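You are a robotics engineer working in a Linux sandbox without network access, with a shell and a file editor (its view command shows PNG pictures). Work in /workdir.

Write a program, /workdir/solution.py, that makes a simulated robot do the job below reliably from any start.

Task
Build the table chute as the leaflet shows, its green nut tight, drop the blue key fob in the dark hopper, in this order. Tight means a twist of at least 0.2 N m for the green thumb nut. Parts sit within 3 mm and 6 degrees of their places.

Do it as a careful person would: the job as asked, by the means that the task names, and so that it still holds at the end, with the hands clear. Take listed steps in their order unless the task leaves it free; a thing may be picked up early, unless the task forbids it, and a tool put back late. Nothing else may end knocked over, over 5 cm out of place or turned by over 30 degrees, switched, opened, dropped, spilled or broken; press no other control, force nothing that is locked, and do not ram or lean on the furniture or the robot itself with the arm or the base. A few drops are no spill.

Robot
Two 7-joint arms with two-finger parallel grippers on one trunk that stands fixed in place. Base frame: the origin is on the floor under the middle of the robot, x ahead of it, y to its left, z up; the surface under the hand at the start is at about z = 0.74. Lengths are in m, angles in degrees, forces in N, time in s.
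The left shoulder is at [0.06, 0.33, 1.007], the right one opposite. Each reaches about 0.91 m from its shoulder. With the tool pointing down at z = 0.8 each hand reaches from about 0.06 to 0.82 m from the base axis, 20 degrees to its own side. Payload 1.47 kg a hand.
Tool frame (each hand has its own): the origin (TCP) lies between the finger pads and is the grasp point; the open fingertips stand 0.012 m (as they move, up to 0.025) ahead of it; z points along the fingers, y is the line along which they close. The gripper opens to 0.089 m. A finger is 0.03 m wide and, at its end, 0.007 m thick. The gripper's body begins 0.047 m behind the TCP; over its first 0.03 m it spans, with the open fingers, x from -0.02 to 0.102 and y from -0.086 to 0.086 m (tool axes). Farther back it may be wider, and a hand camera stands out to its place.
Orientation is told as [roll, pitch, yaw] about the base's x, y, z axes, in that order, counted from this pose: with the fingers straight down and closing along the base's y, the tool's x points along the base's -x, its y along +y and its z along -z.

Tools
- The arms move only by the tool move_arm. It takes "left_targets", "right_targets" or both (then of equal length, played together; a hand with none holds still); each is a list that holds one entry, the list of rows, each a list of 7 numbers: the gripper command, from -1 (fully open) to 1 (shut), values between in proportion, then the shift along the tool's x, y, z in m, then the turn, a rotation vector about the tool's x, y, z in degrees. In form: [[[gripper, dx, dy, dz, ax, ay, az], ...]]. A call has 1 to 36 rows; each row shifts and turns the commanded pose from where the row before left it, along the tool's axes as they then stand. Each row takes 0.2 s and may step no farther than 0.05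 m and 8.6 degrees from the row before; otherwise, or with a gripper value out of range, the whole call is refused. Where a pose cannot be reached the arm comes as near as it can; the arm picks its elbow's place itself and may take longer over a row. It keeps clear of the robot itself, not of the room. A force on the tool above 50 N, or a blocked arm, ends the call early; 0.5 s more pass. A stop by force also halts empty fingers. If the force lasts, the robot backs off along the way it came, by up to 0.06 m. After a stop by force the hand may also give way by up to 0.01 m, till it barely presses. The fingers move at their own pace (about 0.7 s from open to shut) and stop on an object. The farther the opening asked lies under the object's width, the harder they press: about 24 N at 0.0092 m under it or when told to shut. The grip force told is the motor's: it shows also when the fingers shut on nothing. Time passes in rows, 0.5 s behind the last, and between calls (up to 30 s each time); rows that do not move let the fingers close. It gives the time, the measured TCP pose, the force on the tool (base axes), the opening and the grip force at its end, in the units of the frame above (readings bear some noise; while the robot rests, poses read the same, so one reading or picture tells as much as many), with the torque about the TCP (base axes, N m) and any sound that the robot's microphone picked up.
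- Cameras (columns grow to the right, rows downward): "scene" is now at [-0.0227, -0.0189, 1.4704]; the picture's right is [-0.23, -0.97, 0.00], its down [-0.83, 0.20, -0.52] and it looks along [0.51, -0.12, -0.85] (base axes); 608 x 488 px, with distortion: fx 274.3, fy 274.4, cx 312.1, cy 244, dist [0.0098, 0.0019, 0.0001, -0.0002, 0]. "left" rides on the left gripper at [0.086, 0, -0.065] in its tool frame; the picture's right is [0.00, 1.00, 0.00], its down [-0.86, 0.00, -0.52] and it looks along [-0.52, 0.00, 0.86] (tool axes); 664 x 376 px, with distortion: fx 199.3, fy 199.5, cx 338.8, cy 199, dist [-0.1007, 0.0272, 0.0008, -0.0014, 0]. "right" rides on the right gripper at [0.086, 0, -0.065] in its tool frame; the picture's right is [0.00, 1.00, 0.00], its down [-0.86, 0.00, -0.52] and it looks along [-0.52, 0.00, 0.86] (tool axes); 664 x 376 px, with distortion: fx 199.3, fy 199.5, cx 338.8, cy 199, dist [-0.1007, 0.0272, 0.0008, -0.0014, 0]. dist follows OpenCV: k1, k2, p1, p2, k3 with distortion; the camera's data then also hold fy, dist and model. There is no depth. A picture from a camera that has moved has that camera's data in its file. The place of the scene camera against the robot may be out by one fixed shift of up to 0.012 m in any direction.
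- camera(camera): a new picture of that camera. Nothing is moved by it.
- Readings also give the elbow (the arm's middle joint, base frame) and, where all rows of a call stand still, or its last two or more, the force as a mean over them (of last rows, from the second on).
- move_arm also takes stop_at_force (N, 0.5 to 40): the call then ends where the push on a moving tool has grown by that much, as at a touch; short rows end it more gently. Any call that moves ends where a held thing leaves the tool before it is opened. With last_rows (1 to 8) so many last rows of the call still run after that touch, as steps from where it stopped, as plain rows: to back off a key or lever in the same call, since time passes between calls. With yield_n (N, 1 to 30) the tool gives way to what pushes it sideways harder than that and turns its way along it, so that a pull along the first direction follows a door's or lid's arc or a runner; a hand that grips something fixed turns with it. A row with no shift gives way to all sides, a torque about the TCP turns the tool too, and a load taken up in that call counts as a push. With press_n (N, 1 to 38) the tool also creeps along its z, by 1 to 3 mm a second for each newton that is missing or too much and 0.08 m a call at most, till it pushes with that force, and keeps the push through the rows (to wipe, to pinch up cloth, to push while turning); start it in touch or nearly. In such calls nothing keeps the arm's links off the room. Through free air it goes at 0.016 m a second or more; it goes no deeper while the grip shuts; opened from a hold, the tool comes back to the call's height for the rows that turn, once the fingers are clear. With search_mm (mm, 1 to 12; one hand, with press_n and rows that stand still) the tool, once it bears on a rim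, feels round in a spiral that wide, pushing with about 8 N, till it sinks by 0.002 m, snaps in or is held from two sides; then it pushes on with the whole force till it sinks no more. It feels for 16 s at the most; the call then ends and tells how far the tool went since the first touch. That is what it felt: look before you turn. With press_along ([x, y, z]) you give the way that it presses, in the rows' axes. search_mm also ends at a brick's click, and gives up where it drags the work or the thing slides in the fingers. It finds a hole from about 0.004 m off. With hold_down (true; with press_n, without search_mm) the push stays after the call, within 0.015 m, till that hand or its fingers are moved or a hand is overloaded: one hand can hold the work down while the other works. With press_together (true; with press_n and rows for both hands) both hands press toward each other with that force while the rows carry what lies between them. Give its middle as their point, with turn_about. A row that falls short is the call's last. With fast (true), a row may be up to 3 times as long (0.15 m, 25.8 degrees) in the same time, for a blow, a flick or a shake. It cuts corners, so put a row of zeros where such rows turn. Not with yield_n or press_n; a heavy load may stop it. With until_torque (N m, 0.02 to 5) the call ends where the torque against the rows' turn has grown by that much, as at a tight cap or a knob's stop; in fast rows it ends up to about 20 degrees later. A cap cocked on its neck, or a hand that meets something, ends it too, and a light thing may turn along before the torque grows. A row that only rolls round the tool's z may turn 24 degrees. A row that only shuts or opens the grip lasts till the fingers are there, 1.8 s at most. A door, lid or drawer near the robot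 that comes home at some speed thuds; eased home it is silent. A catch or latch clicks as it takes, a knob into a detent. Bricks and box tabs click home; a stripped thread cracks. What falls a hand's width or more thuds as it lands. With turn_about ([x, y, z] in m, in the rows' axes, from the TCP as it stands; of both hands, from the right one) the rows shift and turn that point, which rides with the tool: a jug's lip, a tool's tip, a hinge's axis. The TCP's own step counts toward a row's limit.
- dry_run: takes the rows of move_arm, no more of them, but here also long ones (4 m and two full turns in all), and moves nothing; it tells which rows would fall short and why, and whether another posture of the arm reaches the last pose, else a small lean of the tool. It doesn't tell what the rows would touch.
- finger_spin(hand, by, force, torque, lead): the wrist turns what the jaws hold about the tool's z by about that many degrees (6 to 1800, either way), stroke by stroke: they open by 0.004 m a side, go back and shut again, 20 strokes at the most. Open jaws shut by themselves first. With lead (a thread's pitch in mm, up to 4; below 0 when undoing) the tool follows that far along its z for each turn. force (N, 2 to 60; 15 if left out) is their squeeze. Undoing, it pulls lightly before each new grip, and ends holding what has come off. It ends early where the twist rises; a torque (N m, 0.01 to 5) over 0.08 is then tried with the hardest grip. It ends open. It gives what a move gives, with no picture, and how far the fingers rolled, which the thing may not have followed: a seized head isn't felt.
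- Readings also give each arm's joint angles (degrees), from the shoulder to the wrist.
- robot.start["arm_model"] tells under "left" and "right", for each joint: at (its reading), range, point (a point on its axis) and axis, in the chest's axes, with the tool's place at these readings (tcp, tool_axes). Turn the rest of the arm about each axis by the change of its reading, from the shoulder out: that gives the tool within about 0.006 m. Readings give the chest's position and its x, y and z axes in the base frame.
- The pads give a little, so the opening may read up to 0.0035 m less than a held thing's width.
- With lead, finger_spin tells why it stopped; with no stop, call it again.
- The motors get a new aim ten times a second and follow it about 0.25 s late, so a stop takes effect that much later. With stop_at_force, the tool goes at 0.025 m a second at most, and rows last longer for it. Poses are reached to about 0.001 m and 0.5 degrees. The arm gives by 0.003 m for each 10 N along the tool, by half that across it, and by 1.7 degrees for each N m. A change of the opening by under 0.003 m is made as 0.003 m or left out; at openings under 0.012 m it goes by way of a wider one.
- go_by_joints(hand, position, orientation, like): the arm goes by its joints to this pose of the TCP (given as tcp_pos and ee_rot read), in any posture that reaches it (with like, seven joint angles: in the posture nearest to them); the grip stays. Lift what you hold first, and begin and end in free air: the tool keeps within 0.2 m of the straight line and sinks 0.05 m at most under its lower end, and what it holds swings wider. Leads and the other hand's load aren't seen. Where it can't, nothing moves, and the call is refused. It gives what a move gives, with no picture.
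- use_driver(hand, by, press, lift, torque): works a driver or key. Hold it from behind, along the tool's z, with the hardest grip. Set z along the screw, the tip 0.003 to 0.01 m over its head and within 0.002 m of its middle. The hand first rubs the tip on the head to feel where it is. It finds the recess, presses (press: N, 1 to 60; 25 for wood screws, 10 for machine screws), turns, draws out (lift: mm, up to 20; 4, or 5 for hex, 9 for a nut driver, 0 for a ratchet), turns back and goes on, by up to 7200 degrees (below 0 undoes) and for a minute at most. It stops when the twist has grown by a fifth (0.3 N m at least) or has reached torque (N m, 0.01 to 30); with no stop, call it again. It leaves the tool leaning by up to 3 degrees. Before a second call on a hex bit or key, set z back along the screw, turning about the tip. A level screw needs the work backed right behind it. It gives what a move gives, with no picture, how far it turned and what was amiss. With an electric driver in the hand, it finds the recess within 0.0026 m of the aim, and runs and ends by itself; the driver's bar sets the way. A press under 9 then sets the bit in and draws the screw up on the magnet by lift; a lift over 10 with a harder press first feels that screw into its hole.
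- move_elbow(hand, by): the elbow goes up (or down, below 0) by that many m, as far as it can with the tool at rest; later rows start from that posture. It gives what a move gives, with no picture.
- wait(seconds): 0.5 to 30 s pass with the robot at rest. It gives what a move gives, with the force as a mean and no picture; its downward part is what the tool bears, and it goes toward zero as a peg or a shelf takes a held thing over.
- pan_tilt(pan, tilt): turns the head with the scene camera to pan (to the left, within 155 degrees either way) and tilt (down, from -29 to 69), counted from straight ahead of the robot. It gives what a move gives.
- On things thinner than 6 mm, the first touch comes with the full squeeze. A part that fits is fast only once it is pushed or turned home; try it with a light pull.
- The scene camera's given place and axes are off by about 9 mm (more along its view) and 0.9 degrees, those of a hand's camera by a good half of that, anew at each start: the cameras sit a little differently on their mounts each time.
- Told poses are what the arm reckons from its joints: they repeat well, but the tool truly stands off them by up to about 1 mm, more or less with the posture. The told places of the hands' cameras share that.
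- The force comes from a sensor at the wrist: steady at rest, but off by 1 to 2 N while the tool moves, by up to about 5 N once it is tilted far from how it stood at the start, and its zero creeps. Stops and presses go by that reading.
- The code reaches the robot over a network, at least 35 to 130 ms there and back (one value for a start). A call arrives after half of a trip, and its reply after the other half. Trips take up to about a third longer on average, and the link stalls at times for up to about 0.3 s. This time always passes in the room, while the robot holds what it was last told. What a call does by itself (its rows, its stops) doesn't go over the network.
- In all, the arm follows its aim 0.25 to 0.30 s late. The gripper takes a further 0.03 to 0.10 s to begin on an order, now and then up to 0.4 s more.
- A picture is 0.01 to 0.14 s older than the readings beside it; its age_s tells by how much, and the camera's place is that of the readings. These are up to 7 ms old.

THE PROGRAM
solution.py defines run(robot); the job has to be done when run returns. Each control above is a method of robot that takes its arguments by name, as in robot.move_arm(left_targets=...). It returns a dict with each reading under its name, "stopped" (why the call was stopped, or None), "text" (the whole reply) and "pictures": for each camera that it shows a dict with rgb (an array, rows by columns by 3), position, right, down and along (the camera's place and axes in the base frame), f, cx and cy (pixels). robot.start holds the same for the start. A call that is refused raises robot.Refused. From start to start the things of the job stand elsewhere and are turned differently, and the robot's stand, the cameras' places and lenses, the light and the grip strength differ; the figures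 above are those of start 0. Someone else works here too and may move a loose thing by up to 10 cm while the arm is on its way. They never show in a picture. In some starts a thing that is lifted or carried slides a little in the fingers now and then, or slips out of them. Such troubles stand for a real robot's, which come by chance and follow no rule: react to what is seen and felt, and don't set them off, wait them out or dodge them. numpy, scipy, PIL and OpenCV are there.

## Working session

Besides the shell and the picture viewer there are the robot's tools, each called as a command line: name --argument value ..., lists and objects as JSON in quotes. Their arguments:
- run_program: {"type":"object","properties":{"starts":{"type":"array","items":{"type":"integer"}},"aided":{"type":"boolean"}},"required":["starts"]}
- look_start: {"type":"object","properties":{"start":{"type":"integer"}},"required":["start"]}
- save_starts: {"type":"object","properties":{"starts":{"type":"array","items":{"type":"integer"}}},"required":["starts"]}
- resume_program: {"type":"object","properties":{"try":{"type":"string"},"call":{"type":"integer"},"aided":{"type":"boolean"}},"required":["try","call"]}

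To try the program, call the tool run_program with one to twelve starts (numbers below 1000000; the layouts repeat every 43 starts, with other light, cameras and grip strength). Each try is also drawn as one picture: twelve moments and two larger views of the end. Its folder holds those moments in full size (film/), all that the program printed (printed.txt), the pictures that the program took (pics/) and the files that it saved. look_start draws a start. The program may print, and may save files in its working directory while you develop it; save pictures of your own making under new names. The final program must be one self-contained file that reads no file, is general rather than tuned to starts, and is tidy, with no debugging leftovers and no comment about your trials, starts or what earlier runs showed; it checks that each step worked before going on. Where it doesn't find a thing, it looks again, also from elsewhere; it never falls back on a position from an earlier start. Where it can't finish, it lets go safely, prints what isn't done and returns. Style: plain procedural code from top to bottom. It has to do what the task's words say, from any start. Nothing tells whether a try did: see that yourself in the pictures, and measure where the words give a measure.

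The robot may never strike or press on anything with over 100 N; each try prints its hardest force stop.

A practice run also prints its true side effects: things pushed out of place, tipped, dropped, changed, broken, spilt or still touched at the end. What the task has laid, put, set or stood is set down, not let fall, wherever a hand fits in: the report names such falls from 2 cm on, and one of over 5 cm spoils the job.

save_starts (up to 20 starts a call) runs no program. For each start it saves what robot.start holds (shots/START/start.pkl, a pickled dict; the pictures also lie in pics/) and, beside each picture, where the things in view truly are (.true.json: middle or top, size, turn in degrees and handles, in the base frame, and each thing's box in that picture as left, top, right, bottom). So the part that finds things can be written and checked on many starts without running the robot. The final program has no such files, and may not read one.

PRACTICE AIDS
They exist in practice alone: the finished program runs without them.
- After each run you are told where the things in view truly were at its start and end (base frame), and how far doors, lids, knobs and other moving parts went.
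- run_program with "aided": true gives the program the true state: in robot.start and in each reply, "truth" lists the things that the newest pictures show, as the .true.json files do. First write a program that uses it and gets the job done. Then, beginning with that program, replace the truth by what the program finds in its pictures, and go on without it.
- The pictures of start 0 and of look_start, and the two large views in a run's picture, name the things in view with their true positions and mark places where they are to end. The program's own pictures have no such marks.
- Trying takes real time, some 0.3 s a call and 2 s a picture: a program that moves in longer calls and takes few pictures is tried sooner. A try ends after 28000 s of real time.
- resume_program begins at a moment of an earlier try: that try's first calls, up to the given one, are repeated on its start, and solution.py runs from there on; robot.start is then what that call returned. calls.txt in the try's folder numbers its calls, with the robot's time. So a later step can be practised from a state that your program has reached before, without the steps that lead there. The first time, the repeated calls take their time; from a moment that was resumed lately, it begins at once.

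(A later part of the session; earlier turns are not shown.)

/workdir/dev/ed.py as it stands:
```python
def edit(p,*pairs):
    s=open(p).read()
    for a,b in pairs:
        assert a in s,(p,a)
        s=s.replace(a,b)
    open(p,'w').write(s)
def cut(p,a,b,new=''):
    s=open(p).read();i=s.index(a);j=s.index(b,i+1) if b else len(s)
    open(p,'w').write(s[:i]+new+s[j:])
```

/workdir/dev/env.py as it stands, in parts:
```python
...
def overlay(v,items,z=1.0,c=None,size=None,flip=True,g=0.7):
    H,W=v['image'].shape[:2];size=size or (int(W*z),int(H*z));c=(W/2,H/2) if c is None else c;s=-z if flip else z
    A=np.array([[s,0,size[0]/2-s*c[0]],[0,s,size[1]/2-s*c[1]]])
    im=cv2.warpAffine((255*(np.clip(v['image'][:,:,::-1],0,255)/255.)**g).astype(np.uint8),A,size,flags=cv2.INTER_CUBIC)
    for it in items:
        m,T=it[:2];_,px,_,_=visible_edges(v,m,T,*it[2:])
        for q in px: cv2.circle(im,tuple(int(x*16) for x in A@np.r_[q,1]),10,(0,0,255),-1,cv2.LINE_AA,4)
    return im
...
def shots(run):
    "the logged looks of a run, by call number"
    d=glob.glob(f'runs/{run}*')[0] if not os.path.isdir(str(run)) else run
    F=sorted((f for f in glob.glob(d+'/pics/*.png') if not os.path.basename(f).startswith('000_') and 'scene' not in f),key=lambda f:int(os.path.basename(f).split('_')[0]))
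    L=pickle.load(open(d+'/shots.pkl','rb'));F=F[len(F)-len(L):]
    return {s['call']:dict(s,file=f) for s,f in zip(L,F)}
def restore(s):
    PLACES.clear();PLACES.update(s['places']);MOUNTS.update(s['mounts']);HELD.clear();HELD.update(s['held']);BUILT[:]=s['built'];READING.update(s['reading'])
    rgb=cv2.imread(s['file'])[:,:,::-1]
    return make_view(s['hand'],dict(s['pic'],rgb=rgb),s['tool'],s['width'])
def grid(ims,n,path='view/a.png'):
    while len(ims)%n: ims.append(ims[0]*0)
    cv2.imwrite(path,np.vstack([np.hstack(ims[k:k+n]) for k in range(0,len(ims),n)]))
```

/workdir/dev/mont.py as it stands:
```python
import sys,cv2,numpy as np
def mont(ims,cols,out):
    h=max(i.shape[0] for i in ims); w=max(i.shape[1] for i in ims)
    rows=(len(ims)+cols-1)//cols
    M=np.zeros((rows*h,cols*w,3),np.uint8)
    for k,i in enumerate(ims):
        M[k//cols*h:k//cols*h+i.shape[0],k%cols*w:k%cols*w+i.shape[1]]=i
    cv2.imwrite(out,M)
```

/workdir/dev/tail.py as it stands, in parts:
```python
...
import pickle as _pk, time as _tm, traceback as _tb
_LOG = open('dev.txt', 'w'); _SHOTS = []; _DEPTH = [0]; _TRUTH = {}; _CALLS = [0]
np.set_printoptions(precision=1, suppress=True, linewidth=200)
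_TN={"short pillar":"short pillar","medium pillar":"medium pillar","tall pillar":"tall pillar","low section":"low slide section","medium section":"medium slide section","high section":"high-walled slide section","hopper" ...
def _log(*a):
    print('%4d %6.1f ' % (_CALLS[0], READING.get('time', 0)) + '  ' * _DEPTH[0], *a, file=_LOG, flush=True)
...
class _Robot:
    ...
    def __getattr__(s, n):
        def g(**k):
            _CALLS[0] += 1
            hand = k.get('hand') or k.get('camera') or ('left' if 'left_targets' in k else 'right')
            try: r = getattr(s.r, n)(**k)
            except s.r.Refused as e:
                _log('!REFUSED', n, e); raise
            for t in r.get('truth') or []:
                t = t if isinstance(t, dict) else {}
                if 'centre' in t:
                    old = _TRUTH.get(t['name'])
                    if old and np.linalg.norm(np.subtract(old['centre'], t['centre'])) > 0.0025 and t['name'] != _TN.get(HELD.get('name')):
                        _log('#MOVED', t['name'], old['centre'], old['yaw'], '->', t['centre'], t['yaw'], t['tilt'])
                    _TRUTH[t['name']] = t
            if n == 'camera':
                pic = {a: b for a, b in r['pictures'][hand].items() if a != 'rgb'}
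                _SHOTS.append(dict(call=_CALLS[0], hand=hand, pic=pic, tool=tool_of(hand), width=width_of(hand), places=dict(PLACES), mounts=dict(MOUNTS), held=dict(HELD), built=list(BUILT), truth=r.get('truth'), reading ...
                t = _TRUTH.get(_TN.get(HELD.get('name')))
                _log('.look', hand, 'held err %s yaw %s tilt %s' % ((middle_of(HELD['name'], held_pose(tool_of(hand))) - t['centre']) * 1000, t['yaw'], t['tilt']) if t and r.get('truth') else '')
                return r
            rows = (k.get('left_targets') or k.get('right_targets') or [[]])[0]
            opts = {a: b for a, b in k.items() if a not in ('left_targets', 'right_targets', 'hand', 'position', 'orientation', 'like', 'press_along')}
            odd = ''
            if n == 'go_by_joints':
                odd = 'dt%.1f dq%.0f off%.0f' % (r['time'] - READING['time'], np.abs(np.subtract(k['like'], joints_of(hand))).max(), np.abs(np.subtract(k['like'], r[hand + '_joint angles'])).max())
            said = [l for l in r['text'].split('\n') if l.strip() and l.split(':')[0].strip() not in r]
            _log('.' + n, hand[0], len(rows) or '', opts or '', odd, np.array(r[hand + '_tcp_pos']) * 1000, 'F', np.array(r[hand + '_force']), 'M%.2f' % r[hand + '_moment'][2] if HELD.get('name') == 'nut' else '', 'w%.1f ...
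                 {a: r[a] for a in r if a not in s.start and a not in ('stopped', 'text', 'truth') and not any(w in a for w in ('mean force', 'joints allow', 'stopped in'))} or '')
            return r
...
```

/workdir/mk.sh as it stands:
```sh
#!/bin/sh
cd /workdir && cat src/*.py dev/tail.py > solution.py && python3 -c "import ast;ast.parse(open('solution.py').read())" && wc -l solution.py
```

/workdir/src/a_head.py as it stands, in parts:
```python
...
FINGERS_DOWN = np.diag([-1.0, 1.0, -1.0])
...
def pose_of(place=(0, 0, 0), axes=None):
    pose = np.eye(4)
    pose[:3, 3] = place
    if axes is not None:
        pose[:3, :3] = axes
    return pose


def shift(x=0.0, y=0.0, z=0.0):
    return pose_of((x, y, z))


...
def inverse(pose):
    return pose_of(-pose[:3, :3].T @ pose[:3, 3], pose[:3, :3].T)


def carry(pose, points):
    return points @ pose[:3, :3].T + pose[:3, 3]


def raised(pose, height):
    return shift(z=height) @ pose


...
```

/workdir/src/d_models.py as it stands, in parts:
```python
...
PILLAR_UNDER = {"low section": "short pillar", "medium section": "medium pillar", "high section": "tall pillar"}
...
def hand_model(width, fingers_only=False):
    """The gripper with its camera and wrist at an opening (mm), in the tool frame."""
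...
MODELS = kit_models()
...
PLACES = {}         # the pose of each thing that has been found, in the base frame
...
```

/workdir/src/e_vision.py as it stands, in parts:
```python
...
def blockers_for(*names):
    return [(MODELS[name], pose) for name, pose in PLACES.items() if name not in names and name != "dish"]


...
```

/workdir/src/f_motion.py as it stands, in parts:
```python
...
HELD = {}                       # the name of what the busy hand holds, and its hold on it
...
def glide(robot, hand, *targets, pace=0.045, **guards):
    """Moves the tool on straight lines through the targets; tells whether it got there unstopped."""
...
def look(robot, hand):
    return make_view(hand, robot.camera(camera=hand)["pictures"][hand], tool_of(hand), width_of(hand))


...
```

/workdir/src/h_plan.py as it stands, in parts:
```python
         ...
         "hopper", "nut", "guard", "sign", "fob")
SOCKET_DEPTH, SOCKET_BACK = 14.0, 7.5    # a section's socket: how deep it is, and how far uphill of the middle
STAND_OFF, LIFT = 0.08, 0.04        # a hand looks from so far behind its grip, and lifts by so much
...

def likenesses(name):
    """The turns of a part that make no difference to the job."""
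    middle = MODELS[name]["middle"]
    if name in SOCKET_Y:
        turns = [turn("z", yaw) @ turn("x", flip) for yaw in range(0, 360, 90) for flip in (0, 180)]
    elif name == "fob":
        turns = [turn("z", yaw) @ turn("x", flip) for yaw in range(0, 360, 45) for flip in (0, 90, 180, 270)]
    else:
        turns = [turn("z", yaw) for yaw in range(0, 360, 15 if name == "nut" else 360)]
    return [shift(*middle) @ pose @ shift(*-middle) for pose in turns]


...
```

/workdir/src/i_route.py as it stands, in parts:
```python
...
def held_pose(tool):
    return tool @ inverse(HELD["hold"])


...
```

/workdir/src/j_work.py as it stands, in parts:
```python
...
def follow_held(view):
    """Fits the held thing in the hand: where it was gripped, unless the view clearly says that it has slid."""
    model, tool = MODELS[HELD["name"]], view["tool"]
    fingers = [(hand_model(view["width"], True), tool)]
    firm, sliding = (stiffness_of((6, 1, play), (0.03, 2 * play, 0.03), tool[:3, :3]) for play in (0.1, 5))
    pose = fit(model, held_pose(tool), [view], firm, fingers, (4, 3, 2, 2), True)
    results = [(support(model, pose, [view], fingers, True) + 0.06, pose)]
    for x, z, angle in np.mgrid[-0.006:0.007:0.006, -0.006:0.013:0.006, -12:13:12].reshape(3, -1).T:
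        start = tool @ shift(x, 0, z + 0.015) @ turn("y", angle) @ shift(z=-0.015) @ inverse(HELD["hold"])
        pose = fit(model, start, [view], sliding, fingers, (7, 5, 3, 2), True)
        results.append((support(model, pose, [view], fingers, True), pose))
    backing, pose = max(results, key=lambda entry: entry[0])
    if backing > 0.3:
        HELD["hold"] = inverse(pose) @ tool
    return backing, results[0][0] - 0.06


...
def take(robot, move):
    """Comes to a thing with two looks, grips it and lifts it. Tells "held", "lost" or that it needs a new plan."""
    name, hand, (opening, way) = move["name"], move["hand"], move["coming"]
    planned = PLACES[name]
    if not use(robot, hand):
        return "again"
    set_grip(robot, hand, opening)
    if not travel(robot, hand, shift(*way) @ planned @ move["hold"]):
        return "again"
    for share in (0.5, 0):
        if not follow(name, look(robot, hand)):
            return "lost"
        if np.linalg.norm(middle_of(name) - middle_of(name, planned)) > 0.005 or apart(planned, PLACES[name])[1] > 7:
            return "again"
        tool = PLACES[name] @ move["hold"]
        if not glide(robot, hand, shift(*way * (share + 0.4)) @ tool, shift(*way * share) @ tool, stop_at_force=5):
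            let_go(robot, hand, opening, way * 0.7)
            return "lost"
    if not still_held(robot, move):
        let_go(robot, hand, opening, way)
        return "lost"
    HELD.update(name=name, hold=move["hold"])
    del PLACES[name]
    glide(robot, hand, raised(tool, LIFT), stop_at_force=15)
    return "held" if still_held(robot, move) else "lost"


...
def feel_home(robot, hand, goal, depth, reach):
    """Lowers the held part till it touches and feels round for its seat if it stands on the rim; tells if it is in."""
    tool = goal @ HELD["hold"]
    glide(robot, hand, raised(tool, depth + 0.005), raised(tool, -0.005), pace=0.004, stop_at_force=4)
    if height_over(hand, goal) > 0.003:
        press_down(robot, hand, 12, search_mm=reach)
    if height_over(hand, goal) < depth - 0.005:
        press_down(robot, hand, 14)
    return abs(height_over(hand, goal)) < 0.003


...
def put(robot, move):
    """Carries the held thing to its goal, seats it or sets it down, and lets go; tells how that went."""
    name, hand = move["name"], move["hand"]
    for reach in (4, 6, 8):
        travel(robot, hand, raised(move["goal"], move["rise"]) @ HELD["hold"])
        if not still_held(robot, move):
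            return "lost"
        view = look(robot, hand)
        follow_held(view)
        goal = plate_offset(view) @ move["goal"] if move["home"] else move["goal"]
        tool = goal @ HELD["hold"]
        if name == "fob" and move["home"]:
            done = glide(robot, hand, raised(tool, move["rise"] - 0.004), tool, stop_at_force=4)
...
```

```bash
cd /workdir && cat > dev/v3.py <<'E'
exec(open('dev/env.py').read())
S=shots(sys.argv[1]);ims=[]
for c in map(int,sys.argv[2:]):
    s=S[c];v=restore(s);f=[(hand_model(v['width'],True),v['tool'])]
    it=[(MODELS[HELD['name']],held_pose(v['tool']),f,True)] if HELD else [(MODELS[n],p,blockers_for(n)) for n,p in PLACES.items() if n not in('leaflet','plate')]
    ims+=[overlay(v,[],2.2,(338,200),(480,480),False),overlay(v,it,2.2,(338,200),(480,480),False)]
grid(ims,4)
E
python3 dev/v3.py 009_start0 34 55 97 138
```

```text
(no output)
```

View /workdir/view/a.png

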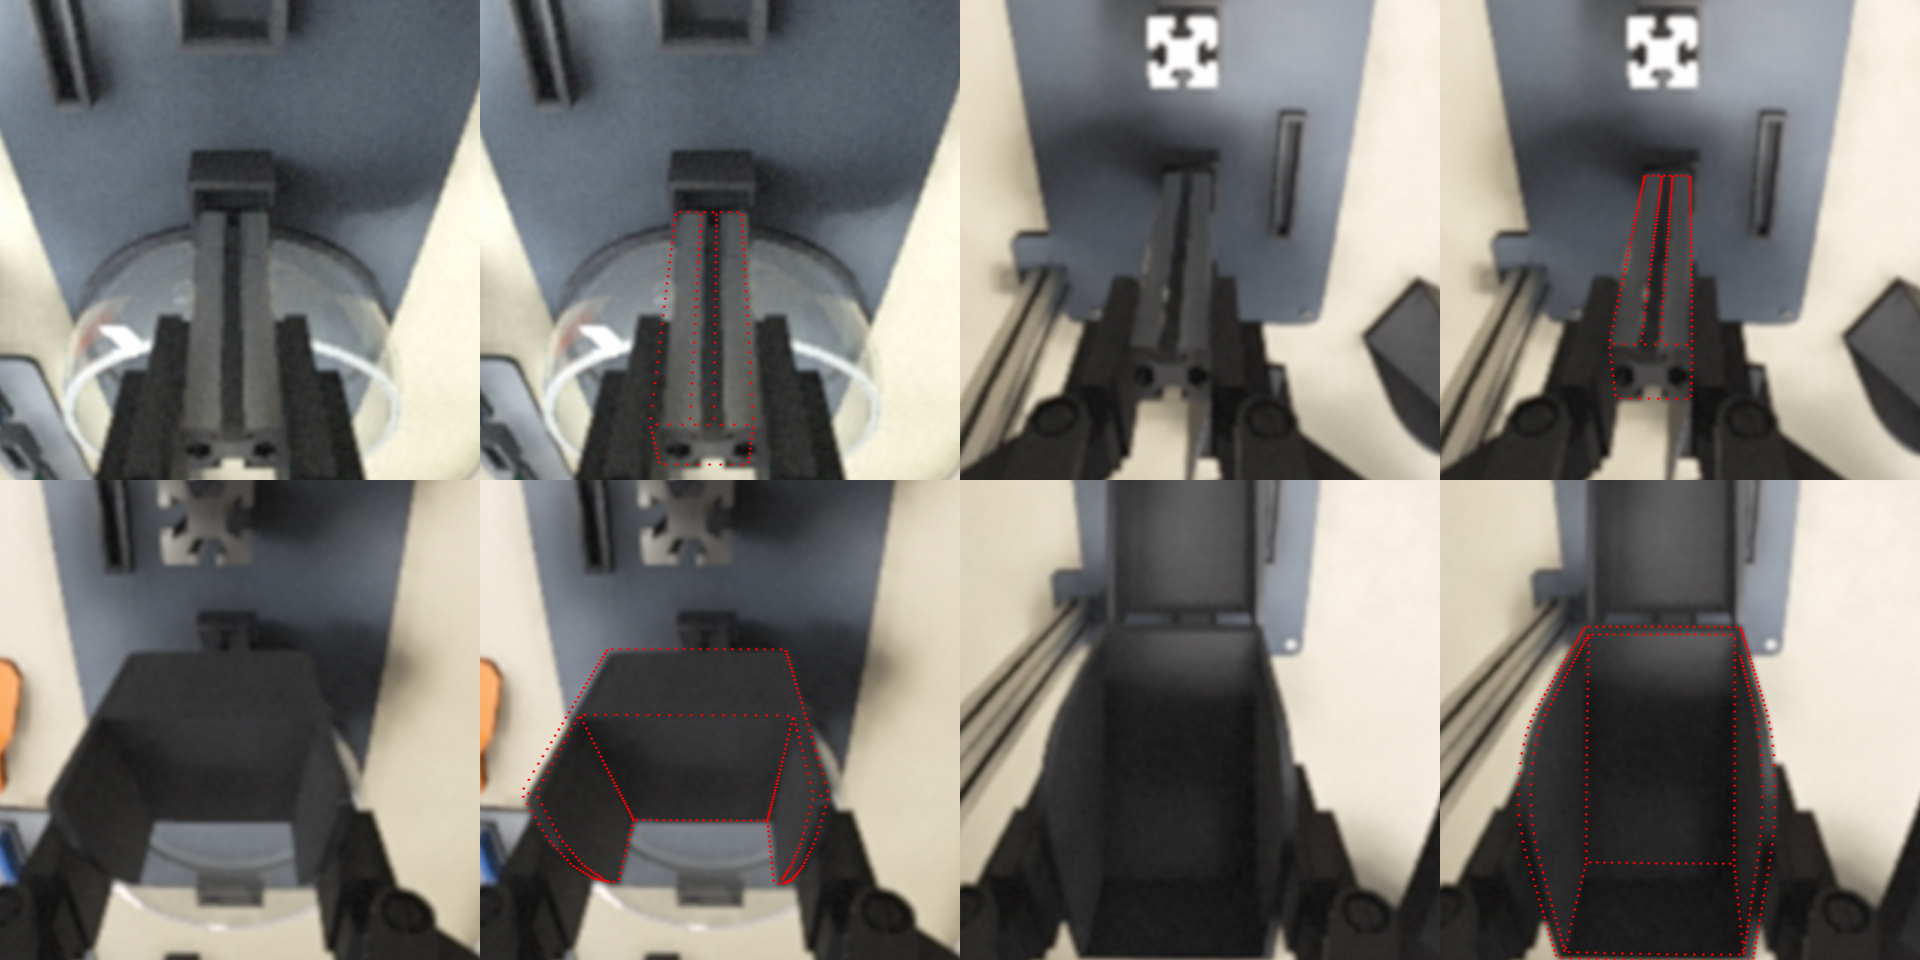

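```bash
cd /workdir && cat > /tmp/e.py <<'E'
exec(open('dev/ed.py').read())
edit('src/h_plan.py',('14.0, 7.5 ','14.0, 6.8 '),
('''def likenesses(name):''','''def hover_over(move):
    """Where the held thing waits over its goal; a section keeps clear of the one below it."""
    aside = 0.004 * PLACES["plate"][:3, 1] * (move["home"] and move["name"] in PILLAR_UNDER)
    return shift(*aside) @ raised(move["goal"], move["rise"])


def likenesses(name):'''))
edit('src/j_work.py',('raised(move["goal"], move["rise"]) @ HELD["hold"]','hover_over(move) @ HELD["hold"]'),
('True) + 0.06, pose)]','True) + 0.15, pose)]'),('results[0][0] - 0.06','results[0][0] - 0.15'),
('''    del PLACES[name]
''','''    del PLACES[name]
    look(robot, hand)
'''),
('''    glide(robot, hand, raised(tool, depth + 0.005), raised(tool, -0.005), pace=0.004, stop_at_force=4)''','''    glide(robot, hand, raised(tool, depth + 0.006), stop_at_force=4)
    glide(robot, hand, raised(tool, -0.005), pace=0.004, stop_at_force=4)'''))
edit('dev/tail.py',('''                    _TRUTH[t['name']] = t
''','''                    _TRUTH[t['name']] = t
                    if t['name'] == _TN.get(HELD.get('name')) and n != 'camera':
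                        T = pose_of(r[hand + '_tcp_pos'], Rotation.from_euler('xyz', r[hand + '_ee_rot'], degrees=True).as_matrix() @ FINGERS_DOWN)
                        now = carry(inverse(T), np.array(t['centre'])) * 1000
                        if _INHAND.get('name') == t['name'] and np.linalg.norm(now - _INHAND['at']) > 2.2:
                            _log('#SLID', t['name'], now - _INHAND['at'], 'gravity', -T[2, :3], 'tilt', _INHAND['tilt'], t['tilt'])
                        if _INHAND.get('name') != t['name'] or np.linalg.norm(now - _INHAND['at']) > 2.2: _INHAND.update(name=t['name'], at=now, tilt=t['tilt'])
            if not HELD: _INHAND.clear()
'''),('_CALLS = [0]','_CALLS = [0]; _INHAND = {}'))
E
python3 /tmp/e.py && ./mk.sh
```

```text
1760 solution.py
```

run_program --starts '[0,1,2,3]' --aided true

```text
start 0: the program ran to its end; ended at 711 s after 343 calls; force stops 0; side effects: none; picture: runs/010_start0/film.png
truly, at the start (base frame, m): short pillar middle [0.64, -0.029, 0.773], turned -172.0 degrees; low slide section middle [0.41, 0.066, 0.774], turned -104.0 degrees; medium pillar middle [0.566, 0.216, 0.797], turned -105.0 degrees; medium slide section middle [0.424, 0.231, 0.777], turned -56.0 degrees; tall pillar middle [0.582, 0.274, 0.818], turned -105.0 degrees; high-walled slide section middle [0.285, 0.005, 0.781], turned -28.0 degrees; dark hopper middle [0.401, -0.534, 0.762], turned 5.0 degrees; green sign middle [0.282, -0.47, 0.763], turned -92.0 degrees; orange dish guard middle [0.289, -0.225, 0.745], turned 165.0 degrees; green thumb nut middle [0.316, -0.61, 0.747], turned -75.0 degrees; blue key fob middle [0.289, -0.327, 0.755], turned -92.0 degrees; dark hopper top [0.403, -0.562, 0.754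], turned 5.0 degrees; clear dish middle [0.44, -0.266, 0.772], turned -90.0 degrees; print board middle [0.285, -0.402, 0.751], turned -92.0 degrees
truly, at the end (base frame, m): low slide section middle [0.441, -0.178, 0.834], turned -90.0 degrees; medium pillar middle [0.44, -0.104, 0.799], turned 90.0 degrees; medium slide section middle [0.44, -0.111, 0.873], turned -90.0 degrees; tall pillar middle [0.44, -0.036, 0.821], turned -180.0 degrees; high-walled slide section middle [0.44, -0.039, 0.92], turned -89.0 degrees; dark hopper middle [0.469, -0.037, 0.984], turned -90.0 degrees; green sign middle [0.392, -0.104, 0.765], turned -90.0 degrees; orange dish guard middle [0.44, -0.346, 0.793], turned -180.0 degrees; green thumb nut middle [0.522, -0.038, 0.983], turned -142.0 degrees; blue key fob middle [0.289, -0.327, 0.755], turned -92.0 degrees; dark hopper top [0.44, -0.037, 0.976], turned -90.0 degrees; print board middle [0.285, -0.402, 0.751], turned -92.0 degrees
Not done: fob

start 1: the program ran to its end; ended at 878 s after 453 calls; force stops 0; side effects: none; picture: runs/010_start1/film.png
truly, at the start (base frame, m): short pillar middle [0.395, 0.341, 0.773], turned -100.0 degrees; low slide section middle [0.493, 0.265, 0.774], turned -67.0 degrees; medium pillar middle [0.663, 0.375, 0.797], turned -122.0 degrees; medium slide section middle [0.518, 0.395, 0.777], turned -82.0 degrees; tall pillar middle [0.694, 0.426, 0.818], turned -122.0 degrees; high-walled slide section middle [0.309, 0.38, 0.781], turned -176.0 degrees; dark hopper middle [0.578, -0.239, 0.762], turned 169.0 degrees; green sign middle [0.315, -0.225, 0.763], turned -92.0 degrees; orange dish guard middle [0.382, 0.086, 0.749], turned 51.0 degrees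; green thumb nut middle [0.607, -0.129, 0.747], turned 19.0 degrees; blue key fob middle [0.319, -0.082, 0.755], turned -92.0 degrees; dark hopper top [0.583, -0.212, 0.754], turned 169.0 degrees; print board middle [0.317, -0.157, 0.751], turned -92.0 degrees; clear dish middle [0.49, -0.066, 0.772], turned -90.0 degrees
truly, at the end (base frame, m): low slide section middle [0.49, 0.022, 0.834], turned -90.0 degrees; medium pillar middle [0.49, 0.096, 0.799], turned 90.0 degrees; medium slide section middle [0.49, 0.089, 0.873], turned -90.0 degrees; tall pillar middle [0.49, 0.163, 0.82], turned -180.0 degrees; high-walled slide section middle [0.49, 0.158, 0.92], turned -90.0 degrees; dark hopper middle [0.518, 0.162, 0.984], turned -89.0 degrees; green sign middle [0.315, -0.225, 0.763], turned -92.0 degrees; orange dish guard middle [0.49, -0.146, 0.793], turned -180.0 degrees; green thumb nut middle [0.572, 0.162, 0.989], turned -69.0 degrees; blue key fob middle [0.319, -0.082, 0.755], turned -92.0 degrees; dark hopper top [0.49, 0.162, 0.975], turned -89.0 degrees; clear dish middle [0.49, -0.066, 0.772], turned -90.0 degrees; print board middle [0.317, -0.157, 0.751], turned -92.0 degrees; chute leaflet middle [0.815, -0.072, 0.873], turned -93.0 degrees
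Not done: sign, fob

start 2: the program ran to its end; ended at 197 s after 80 calls; force stops 0; side effects: slide medium is still touched; picture: runs/010_start2/film.png
truly, at the start (base frame, m): short pillar middle [0.713, 0.242, 0.773], turned 147.0 degrees; low slide section middle [0.455, 0.099, 0.774], turned -97.0 degrees; medium pillar middle [0.544, 0.244, 0.797], turned -97.0 degrees; medium slide section middle [0.364, 0.187, 0.777], turned -88.0 degrees; tall pillar middle [0.551, 0.304, 0.818], turned -97.0 degrees; high-walled slide section middle [0.317, -0.004, 0.781], turned 5.0 degrees; dark hopper middle [0.564, -0.415, 0.762], turned -108.0 degrees; green sign middle [0.317, -0.366, 0.763], turned -95.0 degrees; orange dish guard middle [0.408, -0.414, 0.745], turned 87.0 degrees; green thumb nut middle [0.544, -0.516, 0.747], turned 119.0 degrees; blue key fob middle [0.329, -0.224, 0.755], turned -95.0 degrees; dark hopper top [0.537, -0.406, 0.754], turned -108.0 degrees; print board middle [0.323, -0.298, 0.751], turned -95.0 degrees
truly, at the end (base frame, m): short pillar middle [0.49, -0.121, 0.781], turned -90.0 degrees; low slide section middle [0.455, 0.099, 0.774], turned -97.0 degrees; medium pillar middle [0.266, 0.553, 1.086], turned 150.0 degrees; medium slide section middle [0.364, 0.187, 0.777], turned -88.0 degrees; tall pillar middle [0.551, 0.304, 0.818], turned -97.0 degrees; high-walled slide section middle [0.317, -0.004, 0.781], turned 5.0 degrees; dark hopper middle [0.564, -0.415, 0.762], turned -108.0 degrees; green sign middle [0.317, -0.366, 0.763], turned -95.0 degrees; orange dish guard middle [0.408, -0.414, 0.745], turned 87.0 degrees; green thumb nut middle [0.544, -0.516, 0.747], turned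 119.0 degrees; blue key fob middle [0.329, -0.224, 0.755], turned -95.0 degrees; dark hopper top [0.537, -0.406, 0.754], turned -108.0 degrees
Not done: medium pillar, tall pillar, low section, medium section, high section, hopper, nut, guard, sign, fob

start 3: the program ran to its end; ended at 424 s after 200 calls; force stops 0; side effects: slide hopper is still touched; picture: runs/010_start3/film.png
truly, at the start (base frame, m): short pillar middle [0.428, 0.217, 0.773], turned -148.0 degrees; low slide section middle [0.452, 0.306, 0.774], turned -95.0 degrees; medium pillar middle [0.673, 0.384, 0.797], turned -58.0 degrees; medium slide section middle [0.491, 0.43, 0.777], turned -117.0 degrees; tall pillar middle [0.641, 0.435, 0.818], turned -58.0 degrees; high-walled slide section middle [0.63, 0.153, 0.781], turned 98.0 degrees; dark hopper middle [0.622, -0.305, 0.762], turned 7.0 degrees; green sign middle [0.336, -0.196, 0.763], turned -95.0 degrees; orange dish guard middle [0.455, -0.215, 0.749], turned -151.0 degrees; green thumb nut middle [0.463, -0.361, 0.747], turned -103.0 degrees; blue key fob middle [0.347, -0.054, 0.755], turned -95.0 degrees; dark hopper top [0.625, -0.333, 0.754], turned 7.0 degrees; print board middle [0.341, -0.129, 0.751], turned -95.0 degrees; clear dish middle [0.49, -0.066, 0.772], turned -90.0 degrees
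truly, at the end (base frame, m): low slide section middle [0.49, 0.022, 0.834], turned -90.0 degrees; medium slide section middle [0.49, 0.089, 0.873], turned -89.0 degrees; tall pillar middle [0.49, 0.163, 0.82], turned 90.0 degrees; high-walled slide section middle [0.49, 0.158, 0.92], turned -89.0 degrees; dark hopper middle [0.523, 0.092, 1.01], turned -74.0 degrees; green sign middle [0.336, -0.196, 0.763], turned -95.0 degrees; orange dish guard middle [0.455, -0.215, 0.749], turned -151.0 degrees; green thumb nut middle [0.463, -0.361, 0.747], turned -103.0 degrees; blue key fob middle [0.347, -0.054, 0.755], turned -95.0 degrees; dark hopper top [0.495, 0.084, 1.009], turned -74.0 degrees; chute leaflet middle [0.787, -0.029, 0.873], turned -89.0 degrees; clear dish middle [0.49, -0.066, 0.772], turned -90.0 degrees; pillar board middle [0.672, 0.384, 0.751], turned -58.0 degrees; print board middle [0.341, -0.129, 0.751], turned -95.0 degrees
Not done: hopper, nut, guard, sign, fob
```

```bash
cd /workdir && cat > dev/L.sh <<'E'
#!/bin/sh
# L.sh RUN FROM TO : raw lines by call number
awk -v a=$2 -v b=$3 '$1>=a && $1<=b' runs/$1/dev.txt | sed -e "s/stop_at_force/saf/; s/the left tool went since the first touch/went/; s/the right tool went since the first touch/went/; s/it sank and bears again, or is held from two sides/sank/; s/  */ /g; s/\.move_arm/mv/; s/\.go_by_joints/gj/; s/'//g" | cut -c1-${4:-200}
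E
chmod +x dev/L.sh; for s in 0 1 2 3; do echo == $s; grep -E "#SLID|#MOVED|REFUSED|= put|= take (again|lost)|search_for|next_move None|Traceback|feel_home False|tighten" runs/010_start$s/dev.txt | grep -v "put home" | sed 's/  */ /g' | cut -c1-170; done
```

```text
== 0
 181 316.2 = take again 
 184 328.2 = take again 
 199 352.4 tighten <nut right c3.7 w27 tilt 0/0 cam 30/165 open 47/47>
 201 357.9 #SLID green thumb nut [-1. -0.3 2.8] gravity [-0. -0. 1.] tilt 0 0
 246 501.4 #SLID green thumb nut [1.9 0.4 1.1] gravity [ 0. -0. 1.] tilt 0 0
 250 514.9 #SLID green thumb nut [ 1.2 1.3 -2.4] gravity [ 0. -0. 1.] tilt 0 0
 251 520.4 #SLID green thumb nut [-0.3 -2.4 -0.2] gravity [ 0. -0. 1.] tilt 0 0
 253 523.5 = tighten True 
 276 561.2 #SLID orange dish guard [-0.1 -0.5 -2.2] gravity [-0.9 0. 0.5] tilt 81 4
 278 582.1 #MOVED orange dish guard [0.441, -0.343, 0.793] -180.0 -> [0.44, -0.346, 0.793] -180.0 0
 297 619.8 #MOVED medium slide section [0.438, -0.108, 0.874] -90.0 -> [0.431, -0.106, 0.875] -90.0 10
 297 632.0 = feel_home False seated-aim [ 5.3 3.6 22.8] seated-global [ 5.8 6.4 22.8] 
 304 636.8 #MOVED medium slide section [0.433, -0.107, 0.875] -90.0 -> [0.44, -0.111, 0.873] -90.0 0
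 314 667.2 = take lost 
 314 667.2 search_for fob
 342 708.1 = search_for False cpu1
== 1
 196 377.4 tighten <nut right c7.8 w27 tilt 20/20 cam 15/45 open 47/47>
 215 410.1 #SLID green thumb nut [ 0.6 -2.7 -1.3] gravity [-0.3 -0. 0.9] tilt 0 0
 216 412.6 #SLID green thumb nut [0.1 3. 0.2] gravity [-0.3 -0. 0.9] tilt 0 0
 219 417.8 #SLID green thumb nut [-1.1 -3.5 1.3] gravity [-0.3 -0. 0.9] tilt 0 0
 220 420.2 #SLID green thumb nut [0. 3.7 0.4] gravity [-0.3 0. 0.9] tilt 0 0
 223 425.0 #SLID green thumb nut [ 0.6 -3.9 -2.4] gravity [-0.4 -0. 0.9] tilt 0 0
 224 427.4 #SLID green thumb nut [-0. 3.9 0.5] gravity [-0.4 -0. 0.9] tilt 0 0
 227 432.2 #SLID green thumb nut [-0.5 -3.9 1.2] gravity [-0.3 -0. 0.9] tilt 0 0
 228 434.7 #SLID green thumb nut [0.3 3.7 0.1] gravity [-0.3 -0. 0.9] tilt 0 0
 231 439.6 #SLID green thumb nut [ 1.2 -3.7 -1. ] gravity [-0.3 0. 0.9] tilt 0 0
 232 442.1 #SLID green thumb nut [0.1 3.7 0.6] gravity [-0.3 -0. 0.9] tilt 0 0
 235 446.9 #SLID green thumb nut [-1.5 -3.8 -2. ] gravity [-0.4 -0. 0.9] tilt 0 0
 236 449.3 #SLID green thumb nut [-0. 3.9 0.4] gravity [-0.4 0. 0.9] tilt 0 0
 239 454.2 #SLID green thumb nut [ 1.4 -4. 2.2] gravity [-0.4 -0. 0.9] tilt 0 0
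 240 456.7 #SLID green thumb nut [-0.2 4. 0.7] gravity [-0.3 -0. 0.9] tilt 0 0
 243 461.4 #SLID green thumb nut [ 0.2 -3.9 -4.4] gravity [-0.3 -0. 0.9] tilt 0 0
 244 464.0 #SLID green thumb nut [-0.2 4. 0.5] gravity [-0.3 -0. 0.9] tilt 0 0
 247 469.0 #SLID green thumb nut [-1.2 -4.1 2.9] gravity [-0.4 -0. 0.9] tilt 0 0
 248 471.4 #SLID green thumb nut [-0. 4. 0.4] gravity [-0.3 0. 0.9] tilt 0 0
 251 476.2 #SLID green thumb nut [ 1.1 -3.9 -2.4] gravity [-0.3 -0. 0.9] tilt 0 0
 252 478.9 #SLID green thumb nut [0. 4.1 0.4] gravity [-0.3 -0. 0.9] tilt 0 0
 255 483.7 #SLID green thumb nut [-0. -4.2 -0.3] gravity [-0.3 0. 0.9] tilt 0 0
 256 486.2 #SLID green thumb nut [-0.1 4. 0.5] gravity [-0.3 0. 0.9] tilt 0 0
 259 491.0 #SLID green thumb nut [ 0.2 -4.4 -0.6] gravity [-0.3 -0. 0.9] tilt 0 0
 260 493.4 #SLID green thumb nut [-0.2 4.6 0.5] gravity [-0.3 0. 0.9] tilt 0 0
 263 498.2 #SLID green thumb nut [ 1. -4.3 -0.6] gravity [-0.3 0. 0.9] tilt 0 0
 264 500.7 #SLID green thumb nut [0.2 4.2 0.5] gravity [-0.3 0. 0.9] tilt 0 0
 267 505.5 #SLID green thumb nut [-2.1 -3.9 -2. ] gravity [-0.3 -0. 0.9] tilt 0 0
 268 507.9 #SLID green thumb nut [0.1 4. 0.4] gravity [-0.3 -0. 0.9] tilt 0 0
 271 512.7 #SLID green thumb nut [ 1.5 -4.3 1.6] gravity [-0.3 -0. 0.9] tilt 0 0
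 272 515.1 #SLID green thumb nut [0.3 4.2 0.3] gravity [-0.3 -0. 0.9] tilt 0 0
 275 520.1 #SLID green thumb nut [-1.9 -4.7 -1.6] gravity [-0.4 -0. 0.9] tilt 0 0
 276 522.6 #SLID green thumb nut [0.2 4.7 0.8] gravity [-0.3 0. 0.9] tilt 0 0
 279 527.4 #SLID green thumb nut [ 2.4 -4.6 -0.3] gravity [-0.3 0. 0.9] tilt 0 0
 280 529.8 #SLID green thumb nut [-0.1 4.4 0.3] gravity [-0.3 0. 0.9] tilt 0 0
 283 534.7 #SLID green thumb nut [-2. -4.3 -2.7] gravity [-0.3 -0. 0.9] tilt 0 0
 284 537.2 #SLID green thumb nut [0.3 4.5 0.8] gravity [-0.3 -0. 0.9] tilt 0 0
 287 542.3 #SLID green thumb nut [ 0.4 -4.4 0.1] gravity [-0.4 -0. 0.9] tilt 0 0
 288 544.8 #SLID green thumb nut [0.1 4.5 0.5] gravity [-0.4 0. 0.9] tilt 0 0
 291 549.5 #SLID green thumb nut [-0.6 -5.1 -0.8] gravity [-0.3 -0. 0.9] tilt 0 0
 292 552.0 #SLID green thumb nut [0. 5. 0.6] gravity [-0.3 0. 0.9] tilt 0 0
 295 557.0 #SLID green thumb nut [ 2.6 -4.5 -0.6] gravity [-0.3 0. 0.9] tilt 0 0
 296 559.4 #SLID green thumb nut [-0.1 4.6 0.4] gravity [-0.4 0. 0.9] tilt 0 0
 299 564.2 #SLID green thumb nut [-1.9 -4.6 -0.8] gravity [-0.3 -0. 0.9] tilt 0 0
 300 566.7 #SLID green thumb nut [0.3 4.4 0.4] gravity [-0.3 -0. 0.9] tilt 0 0
 303 571.9 #SLID green thumb nut [-0. -4.6 -1.3] gravity [-0.3 -0. 0.9] tilt 0 0
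 304 574.3 #SLID green thumb nut [0.1 4.9 0.6] gravity [-0.3 -0. 0.9] tilt 0 0
 307 579.9 #SLID green thumb nut [ 0.1 -5.4 0.2] gravity [-0.4 0. 0.9] tilt 0 0
 308 582.3 #SLID green thumb nut [0.3 4.6 0.7] gravity [-0.3 0. 0.9] tilt 0 1
 311 587.3 #SLID green thumb nut [-1. -4.5 -0.7] gravity [-0.4 -0. 0.9] tilt 1 0
 312 589.9 #SLID green thumb nut [0.5 4.7 0.8] gravity [-0.4 -0. 0.9] tilt 0 1
 315 594.6 #SLID green thumb nut [-0.1 -4.5 -2. ] gravity [-0.4 -0. 0.9] tilt 1 1
 316 597.1 #SLID green thumb nut [-0.5 4.3 0.5] gravity [-0.4 0. 0.9] tilt 1 1
 319 602.1 #SLID green thumb nut [ 1. -4.6 0.1] gravity [-0.3 -0. 0.9] tilt 1 0
 320 604.5 #SLID green thumb nut [0. 4.8 0.9] gravity [-0.3 -0. 0.9] tilt 0 0
 323 609.3 #SLID green thumb nut [-0.3 -4.5 -0.7] gravity [-0.4 -0. 0.9] tilt 0 0
 324 611.8 #SLID green thumb nut [-0.5 4.4 0.5] gravity [-0.3 -0. 0.9] tilt 0 0
 327 616.5 #SLID green thumb nut [ 1.1 -4.5 -1.2] gravity [-0.3 0. 0.9] tilt 0 0
 328 619.0 #SLID green thumb nut [-0.1 4.7 0.6] gravity [-0.3 0. 0.9] tilt 0 0
 331 623.8 #SLID green thumb nut [ 0.3 -4.9 -0.9] gravity [-0.3 -0. 0.9] tilt 0 1
 332 626.2 #SLID green thumb nut [0.2 4.8 0.4] gravity [-0.3 -0. 0.9] tilt 1 1
 335 631.0 #SLID green thumb nut [-0.2 -4.4 -0.4] gravity [-0.3 -0. 0.9] tilt 1 1
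 336 633.4 #SLID green thumb nut [-0.1 4.4 0.3] gravity [-0.3 -0. 0.9] tilt 1 1
 339 638.2 #SLID green thumb nut [-0.3 -4.6 -0. ] gravity [-0.3 -0. 0.9] tilt 1 1
 340 640.7 #SLID green thumb nut [0.2 4.6 0.2] gravity [-0.3 0. 0.9] tilt 1 1
 343 645.5 #SLID green thumb nut [-0.5 -4.5 0. ] gravity [-0.3 -0. 0.9] tilt 1 1
 344 648.0 #SLID green thumb nut [0.1 4.6 0.2] gravity [-0.3 -0. 0.9] tilt 1 1
 347 653.2 #SLID green thumb nut [ 0.2 -4.9 -0.7] gravity [-0.4 -0. 0.9] tilt 1 1
 348 655.6 #SLID green thumb nut [0. 5. 0.3] gravity [-0.4 -0. 0.9] tilt 1 1
 351 660.4 #SLID green thumb nut [ 0.8 -4.8 -0.9] gravity [-0.4 -0. 0.9] tilt 1 1
 352 662.9 #SLID green thumb nut [0.2 4.5 0.6] gravity [-0.3 -0. 0.9] tilt 1 1
 355 667.9 #SLID green thumb nut [-2. -4.2 -0.5] gravity [-0.4 0. 0.9] tilt 1 0
 356 670.3 #SLID green thumb nut [0.1 4.3 0.9] gravity [-0.3 0. 0.9] tilt 0 1
 359 675.1 #SLID green thumb nut [ 1.5 -4.6 -0.8] gravity [-0.4 -0. 0.9] tilt 1 0
 360 677.6 #SLID green thumb nut [-1. 4.6 0.1] gravity [-0.4 -0. 0.9] tilt 0 0
 363 682.5 #SLID green thumb nut [ 2. -4.5 -0.6] gravity [-0.3 -0. 0.9] tilt 0 0
 364 685.0 #SLID green thumb nut [-0.1 4.6 0.3] gravity [-0.3 -0. 0.9] tilt 0 0
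 367 689.7 #SLID green thumb nut [-0.5 -4.8 -0.7] gravity [-0.3 -0. 0.9] tilt 0 1
 368 692.2 #SLID green thumb nut [-0.1 4.9 0.8] gravity [-0.3 -0. 0.9] tilt 1 1
 371 697.0 #SLID green thumb nut [ 0.4 -4.7 -1.1] gravity [-0.4 -0. 0.9] tilt 1 0
 372 699.4 #SLID green thumb nut [0.4 4.5 0.6] gravity [-0.4 0. 0.9] tilt 0 0
 375 704.2 #SLID green thumb nut [-1.3 -4.5 -0.2] gravity [-0.3 0. 0.9] tilt 0 1
 376 706.6 #SLID green thumb nut [-0.2 4.8 0.4] gravity [-0.3 0. 0.9] tilt 1 1
 379 711.4 #SLID green thumb nut [ 0.2 -4.6 -0.3] gravity [-0.4 -0. 0.9] tilt 1 0
 380 713.9 #SLID green thumb nut [-0.5 4.4 0.3] gravity [-0.4 0. 0.9] tilt 0 0
 383 719.0 #SLID green thumb nut [ 0.7 -4.8 -0.7] gravity [-0.3 -0. 0.9] tilt 0 1
 384 721.5 #SLID green thumb nut [-0.2 4.8 0.5] gravity [-0.4 0. 0.9] tilt 1 0
 387 726.5 #SLID green thumb nut [ 0.9 -4.5 0.6] gravity [-0.3 -0. 0.9] tilt 0 1
 388 728.9 #SLID green thumb nut [0.2 4.3 0.2] gravity [-0.3 -0. 0.9] tilt 1 1
 391 733.7 #SLID green thumb nut [-1.5 -4.6 -2.1] gravity [-0.3 -0. 0.9] tilt 1 1
 392 736.1 #SLID green thumb nut [-0.2 4.8 0.4] gravity [-0.3 -0. 0.9] tilt 1 1
 395 740.9 #SLID green thumb nut [ 2. -4.5 -0. ] gravity [-0.3 -0. 0.9] tilt 1 0
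 396 743.4 #SLID green thumb nut [0.3 4.4 0.7] gravity [-0.3 0. 0.9] tilt 0 1
 397 744.6 #MOVED dark hopper [0.518, 0.161, 0.984] -89.0 -> [0.518, 0.166, 0.984] -94.0 0
 399 748.8 #SLID green thumb nut [-1.9 -4.5 -1.3] gravity [-0.4 0. 0.9] tilt 1 1
 400 751.2 #SLID green thumb nut [-0. 4.7 0.7] gravity [-0.4 0. 0.9] tilt 1 1
 403 756.0 #SLID green thumb nut [ 0.9 -4.9 -0.5] gravity [-0.3 0. 0.9] tilt 1 0
 404 758.5 #SLID green thumb nut [-0. 4.6 0.7] gravity [-0.3 0. 0.9] tilt 0 0
 405 759.5 #MOVED dark hopper [0.518, 0.161, 0.984] -89.0 -> [0.518, 0.166, 0.984] -94.0 0
 407 763.6 #MOVED dark hopper [0.518, 0.165, 0.984] -93.0 -> [0.518, 0.16, 0.984] -88.0 0
 407 763.6 #SLID green thumb nut [-0.7 -4.5 -1.1] gravity [-0.4 0. 0.9] tilt 0 0
 408 766.2 #SLID green thumb nut [-0. 4.5 0.6] gravity [-0.4 -0. 0.9] tilt 0 0
 409 767.4 #MOVED dark hopper [0.518, 0.16, 0.984] -88.0 -> [0.518, 0.166, 0.984] -94.0 0
 411 771.2 #MOVED dark hopper [0.518, 0.165, 0.984] -93.0 -> [0.518, 0.16, 0.984] -88.0 0
 411 771.2 #SLID green thumb nut [ 0.4 -4.1 -0.3] gravity [-0.4 -0. 0.9] tilt 0 0
 412 773.6 #SLID green thumb nut [0.3 4.3 0.7] gravity [-0.4 -0. 0.9] tilt 0 0
 413 774.7 #MOVED dark hopper [0.518, 0.16, 0.984] -88.0 -> [0.518, 0.166, 0.984] -94.0 0
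 415 778.4 #MOVED dark hopper [0.518, 0.165, 0.984] -93.0 -> [0.518, 0.159, 0.984] -87.0 0
 415 778.4 #SLID green thumb nut [-0.6 -4.4 -0.9] gravity [-0.4 0. 0.9] tilt 0 0
 416 780.8 #SLID green thumb nut [-0.1 4.4 0.5] gravity [-0.4 0. 0.9] tilt 0 0
 417 781.9 #MOVED dark hopper [0.518, 0.159, 0.984] -87.0 -> [0.518, 0.166, 0.984] -94.0 0
 419 786.0 #MOVED dark hopper [0.518, 0.165, 0.984] -93.0 -> [0.518, 0.159, 0.984] -87.0 0
 419 786.0 #SLID green thumb nut [-0.7 -4.5 -0.8] gravity [-0.4 -0. 0.9] tilt 0 0
 420 788.5 #SLID green thumb nut [0.2 4.6 0.5] gravity [-0.4 0. 0.9] tilt 0 0
 421 789.5 #MOVED dark hopper [0.518, 0.159, 0.984] -87.0 -> [0.518, 0.166, 0.984] -94.0 0
 423 793.7 #MOVED dark hopper [0.518, 0.165, 0.984] -93.0 -> [0.518, 0.159, 0.984] -86.0 0
 423 793.7 #SLID green thumb nut [ 1.5 -4.2 0.1] gravity [-0.4 -0. 0.9] tilt 0 0
 424 796.1 #SLID green thumb nut [0. 4.8 0.2] gravity [-0.4 0. 0.9] tilt 0 0
 425 797.4 #MOVED dark hopper [0.518, 0.159, 0.984] -87.0 -> [0.518, 0.162, 0.984] -89.0 0
 426 799.8 = tighten True 
 443 858.5 #SLID orange dish guard [-1.3 -1.7 0.6] gravity [0.9 0. 0.3] tilt 76 1
 453 878.0 = take again 
 453 878.0 = take again 
 453 878.0 = take again 
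 453 878.0 = take again 
 453 878.0 = take again 
 453 878.0 = take again 
 453 878.0 = take again 
 453 878.0 = take again 
 453 878.0 = take again 
 453 878.0 = take again 
== 2
 34 81.9 #SLID short pillar [-2.2 -0.3 0.2] gravity [-0.2 0. 1. ] tilt 1 1
 62 126.7 #SLID medium pillar [ 2.1 1. -2.6] gravity [ 0. -0. 1.] tilt 0 6
 62 143.9 = feel_home False seated-aim [ 1.4 -3.5 16.7] seated-global [ 2.8 -2.4 16.7] 
 69 149.2 #SLID medium pillar [ 1.2 -0.6 -3.2] gravity [-0. 0. 1.] tilt 6 9
 69 166.4 = feel_home False seated-aim [ 3.7 -2.7 13.5] seated-global [ 5.1 -1.6 13.5] 
 76 171.9 #SLID medium pillar [ 1.7 1.3 -3.9] gravity [ 0. -0. 1.] tilt 9 12
 77 190.6 = feel_home False seated-aim [-0.1 -7.6 8.8] seated-global [ 1.2 -6.3 8.8] 
 78 192.3 = put stuck cpu2
== 3
 148 285.7 !REFUSED go_by_joints it found no way there; nothing moved
 153 307.4 = feel_home False seated-aim [76.1 7.1 90.2] seated-global [76.5 6.4 90.2] 
 154 307.4 #SLID high-walled slide section [-1.5 -0.6 -2.8] gravity [0.1 0. 1. ] tilt 0 3
 156 310.0 #SLID high-walled slide section [1.6 1. 1.2] gravity [0.2 0. 1. ] tilt 3 3
 178 343.6 !REFUSED go_by_joints it found no way there; nothing moved
 181 344.4 #SLID dark hopper [1.8 0. 4.2] gravity [ 0.3 -0. 0.9] tilt 0 4
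 183 361.4 #MOVED medium slide section [0.49, 0.089, 0.873] -90.0 -> [0.491, 0.094, 0.874] -90.0 4
 183 361.4 #MOVED high-walled slide section [0.49, 0.158, 0.92] -90.0 -> [0.49, 0.164, 0.921] -90.0 2
 183 361.4 #SLID dark hopper [-3.5 -0.2 -5.6] gravity [ 0.2 -0. 1. ] tilt 4 10
 184 373.6 #SLID dark hopper [-3.2 -0.7 -5.3] gravity [ 0.2 -0. 1. ] tilt 10 16
 184 375.2 = feel_home False seated-aim [ 8.9 -74.3 -74. ] seated-global [ 9.1 -74.2 -74. ] 
 185 375.2 #MOVED medium slide section [0.491, 0.095, 0.874] -90.0 -> [0.49, 0.09, 0.873] -90.0 0
 185 375.2 #MOVED high-walled slide section [0.49, 0.164, 0.921] -90.0 -> [0.49, 0.158, 0.92] -90.0 0
 186 380.3 !REFUSED go_by_joints it found no way there; nothing moved
 192 396.3 #MOVED medium slide section [0.49, 0.09, 0.873] -90.0 -> [0.491, 0.096, 0.874] -89.0 5
 192 396.3 #MOVED tall pillar [0.49, 0.163, 0.82] 90.0 -> [0.49, 0.166, 0.821] 90.0 2
 192 396.3 #MOVED high-walled slide section [0.49, 0.158, 0.92] -90.0 -> [0.49, 0.165, 0.921] -89.0 3
 192 397.9 = feel_home False seated-aim [ 9.7 -72.9 -65.1] seated-global [ 11. -71.4 -65.1] 
 193 397.9 #MOVED medium slide section [0.491, 0.096, 0.874] -89.0 -> [0.49, 0.089, 0.873] -90.0 0
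 193 397.9 #MOVED tall pillar [0.49, 0.166, 0.821] 90.0 -> [0.49, 0.163, 0.82] 90.0 0
 193 397.9 #MOVED high-walled slide section [0.49, 0.165, 0.921] -89.0 -> [0.49, 0.158, 0.92] -90.0 0
 198 405.4 #MOVED high-walled slide section [0.49, 0.158, 0.92] -90.0 -> [0.49, 0.162, 0.92] -90.0 1
 199 418.0 #MOVED medium slide section [0.49, 0.089, 0.873] -90.0 -> [0.49, 0.095, 0.874] -89.0 5
 199 418.0 #MOVED high-walled slide section [0.49, 0.162, 0.92] -90.0 -> [0.49, 0.165, 0.921] -89.0 3
 199 419.6 = feel_home False seated-aim [ 8.2 -71.2 -63.8] seated-global [ 9.6 -69.6 -63.8] 
 200 419.6 #MOVED medium slide section [0.49, 0.095, 0.874] -89.0 -> [0.49, 0.089, 0.873] -89.0 0
 200 419.6 #MOVED tall pillar [0.49, 0.166, 0.821] 90.0 -> [0.49, 0.163, 0.82] 90.0 0
 200 419.6 #MOVED high-walled slide section [0.49, 0.165, 0.921] -89.0 -> [0.49, 0.158, 0.92] -89.0 0
 200 424.2 = put stuck cpu2
```

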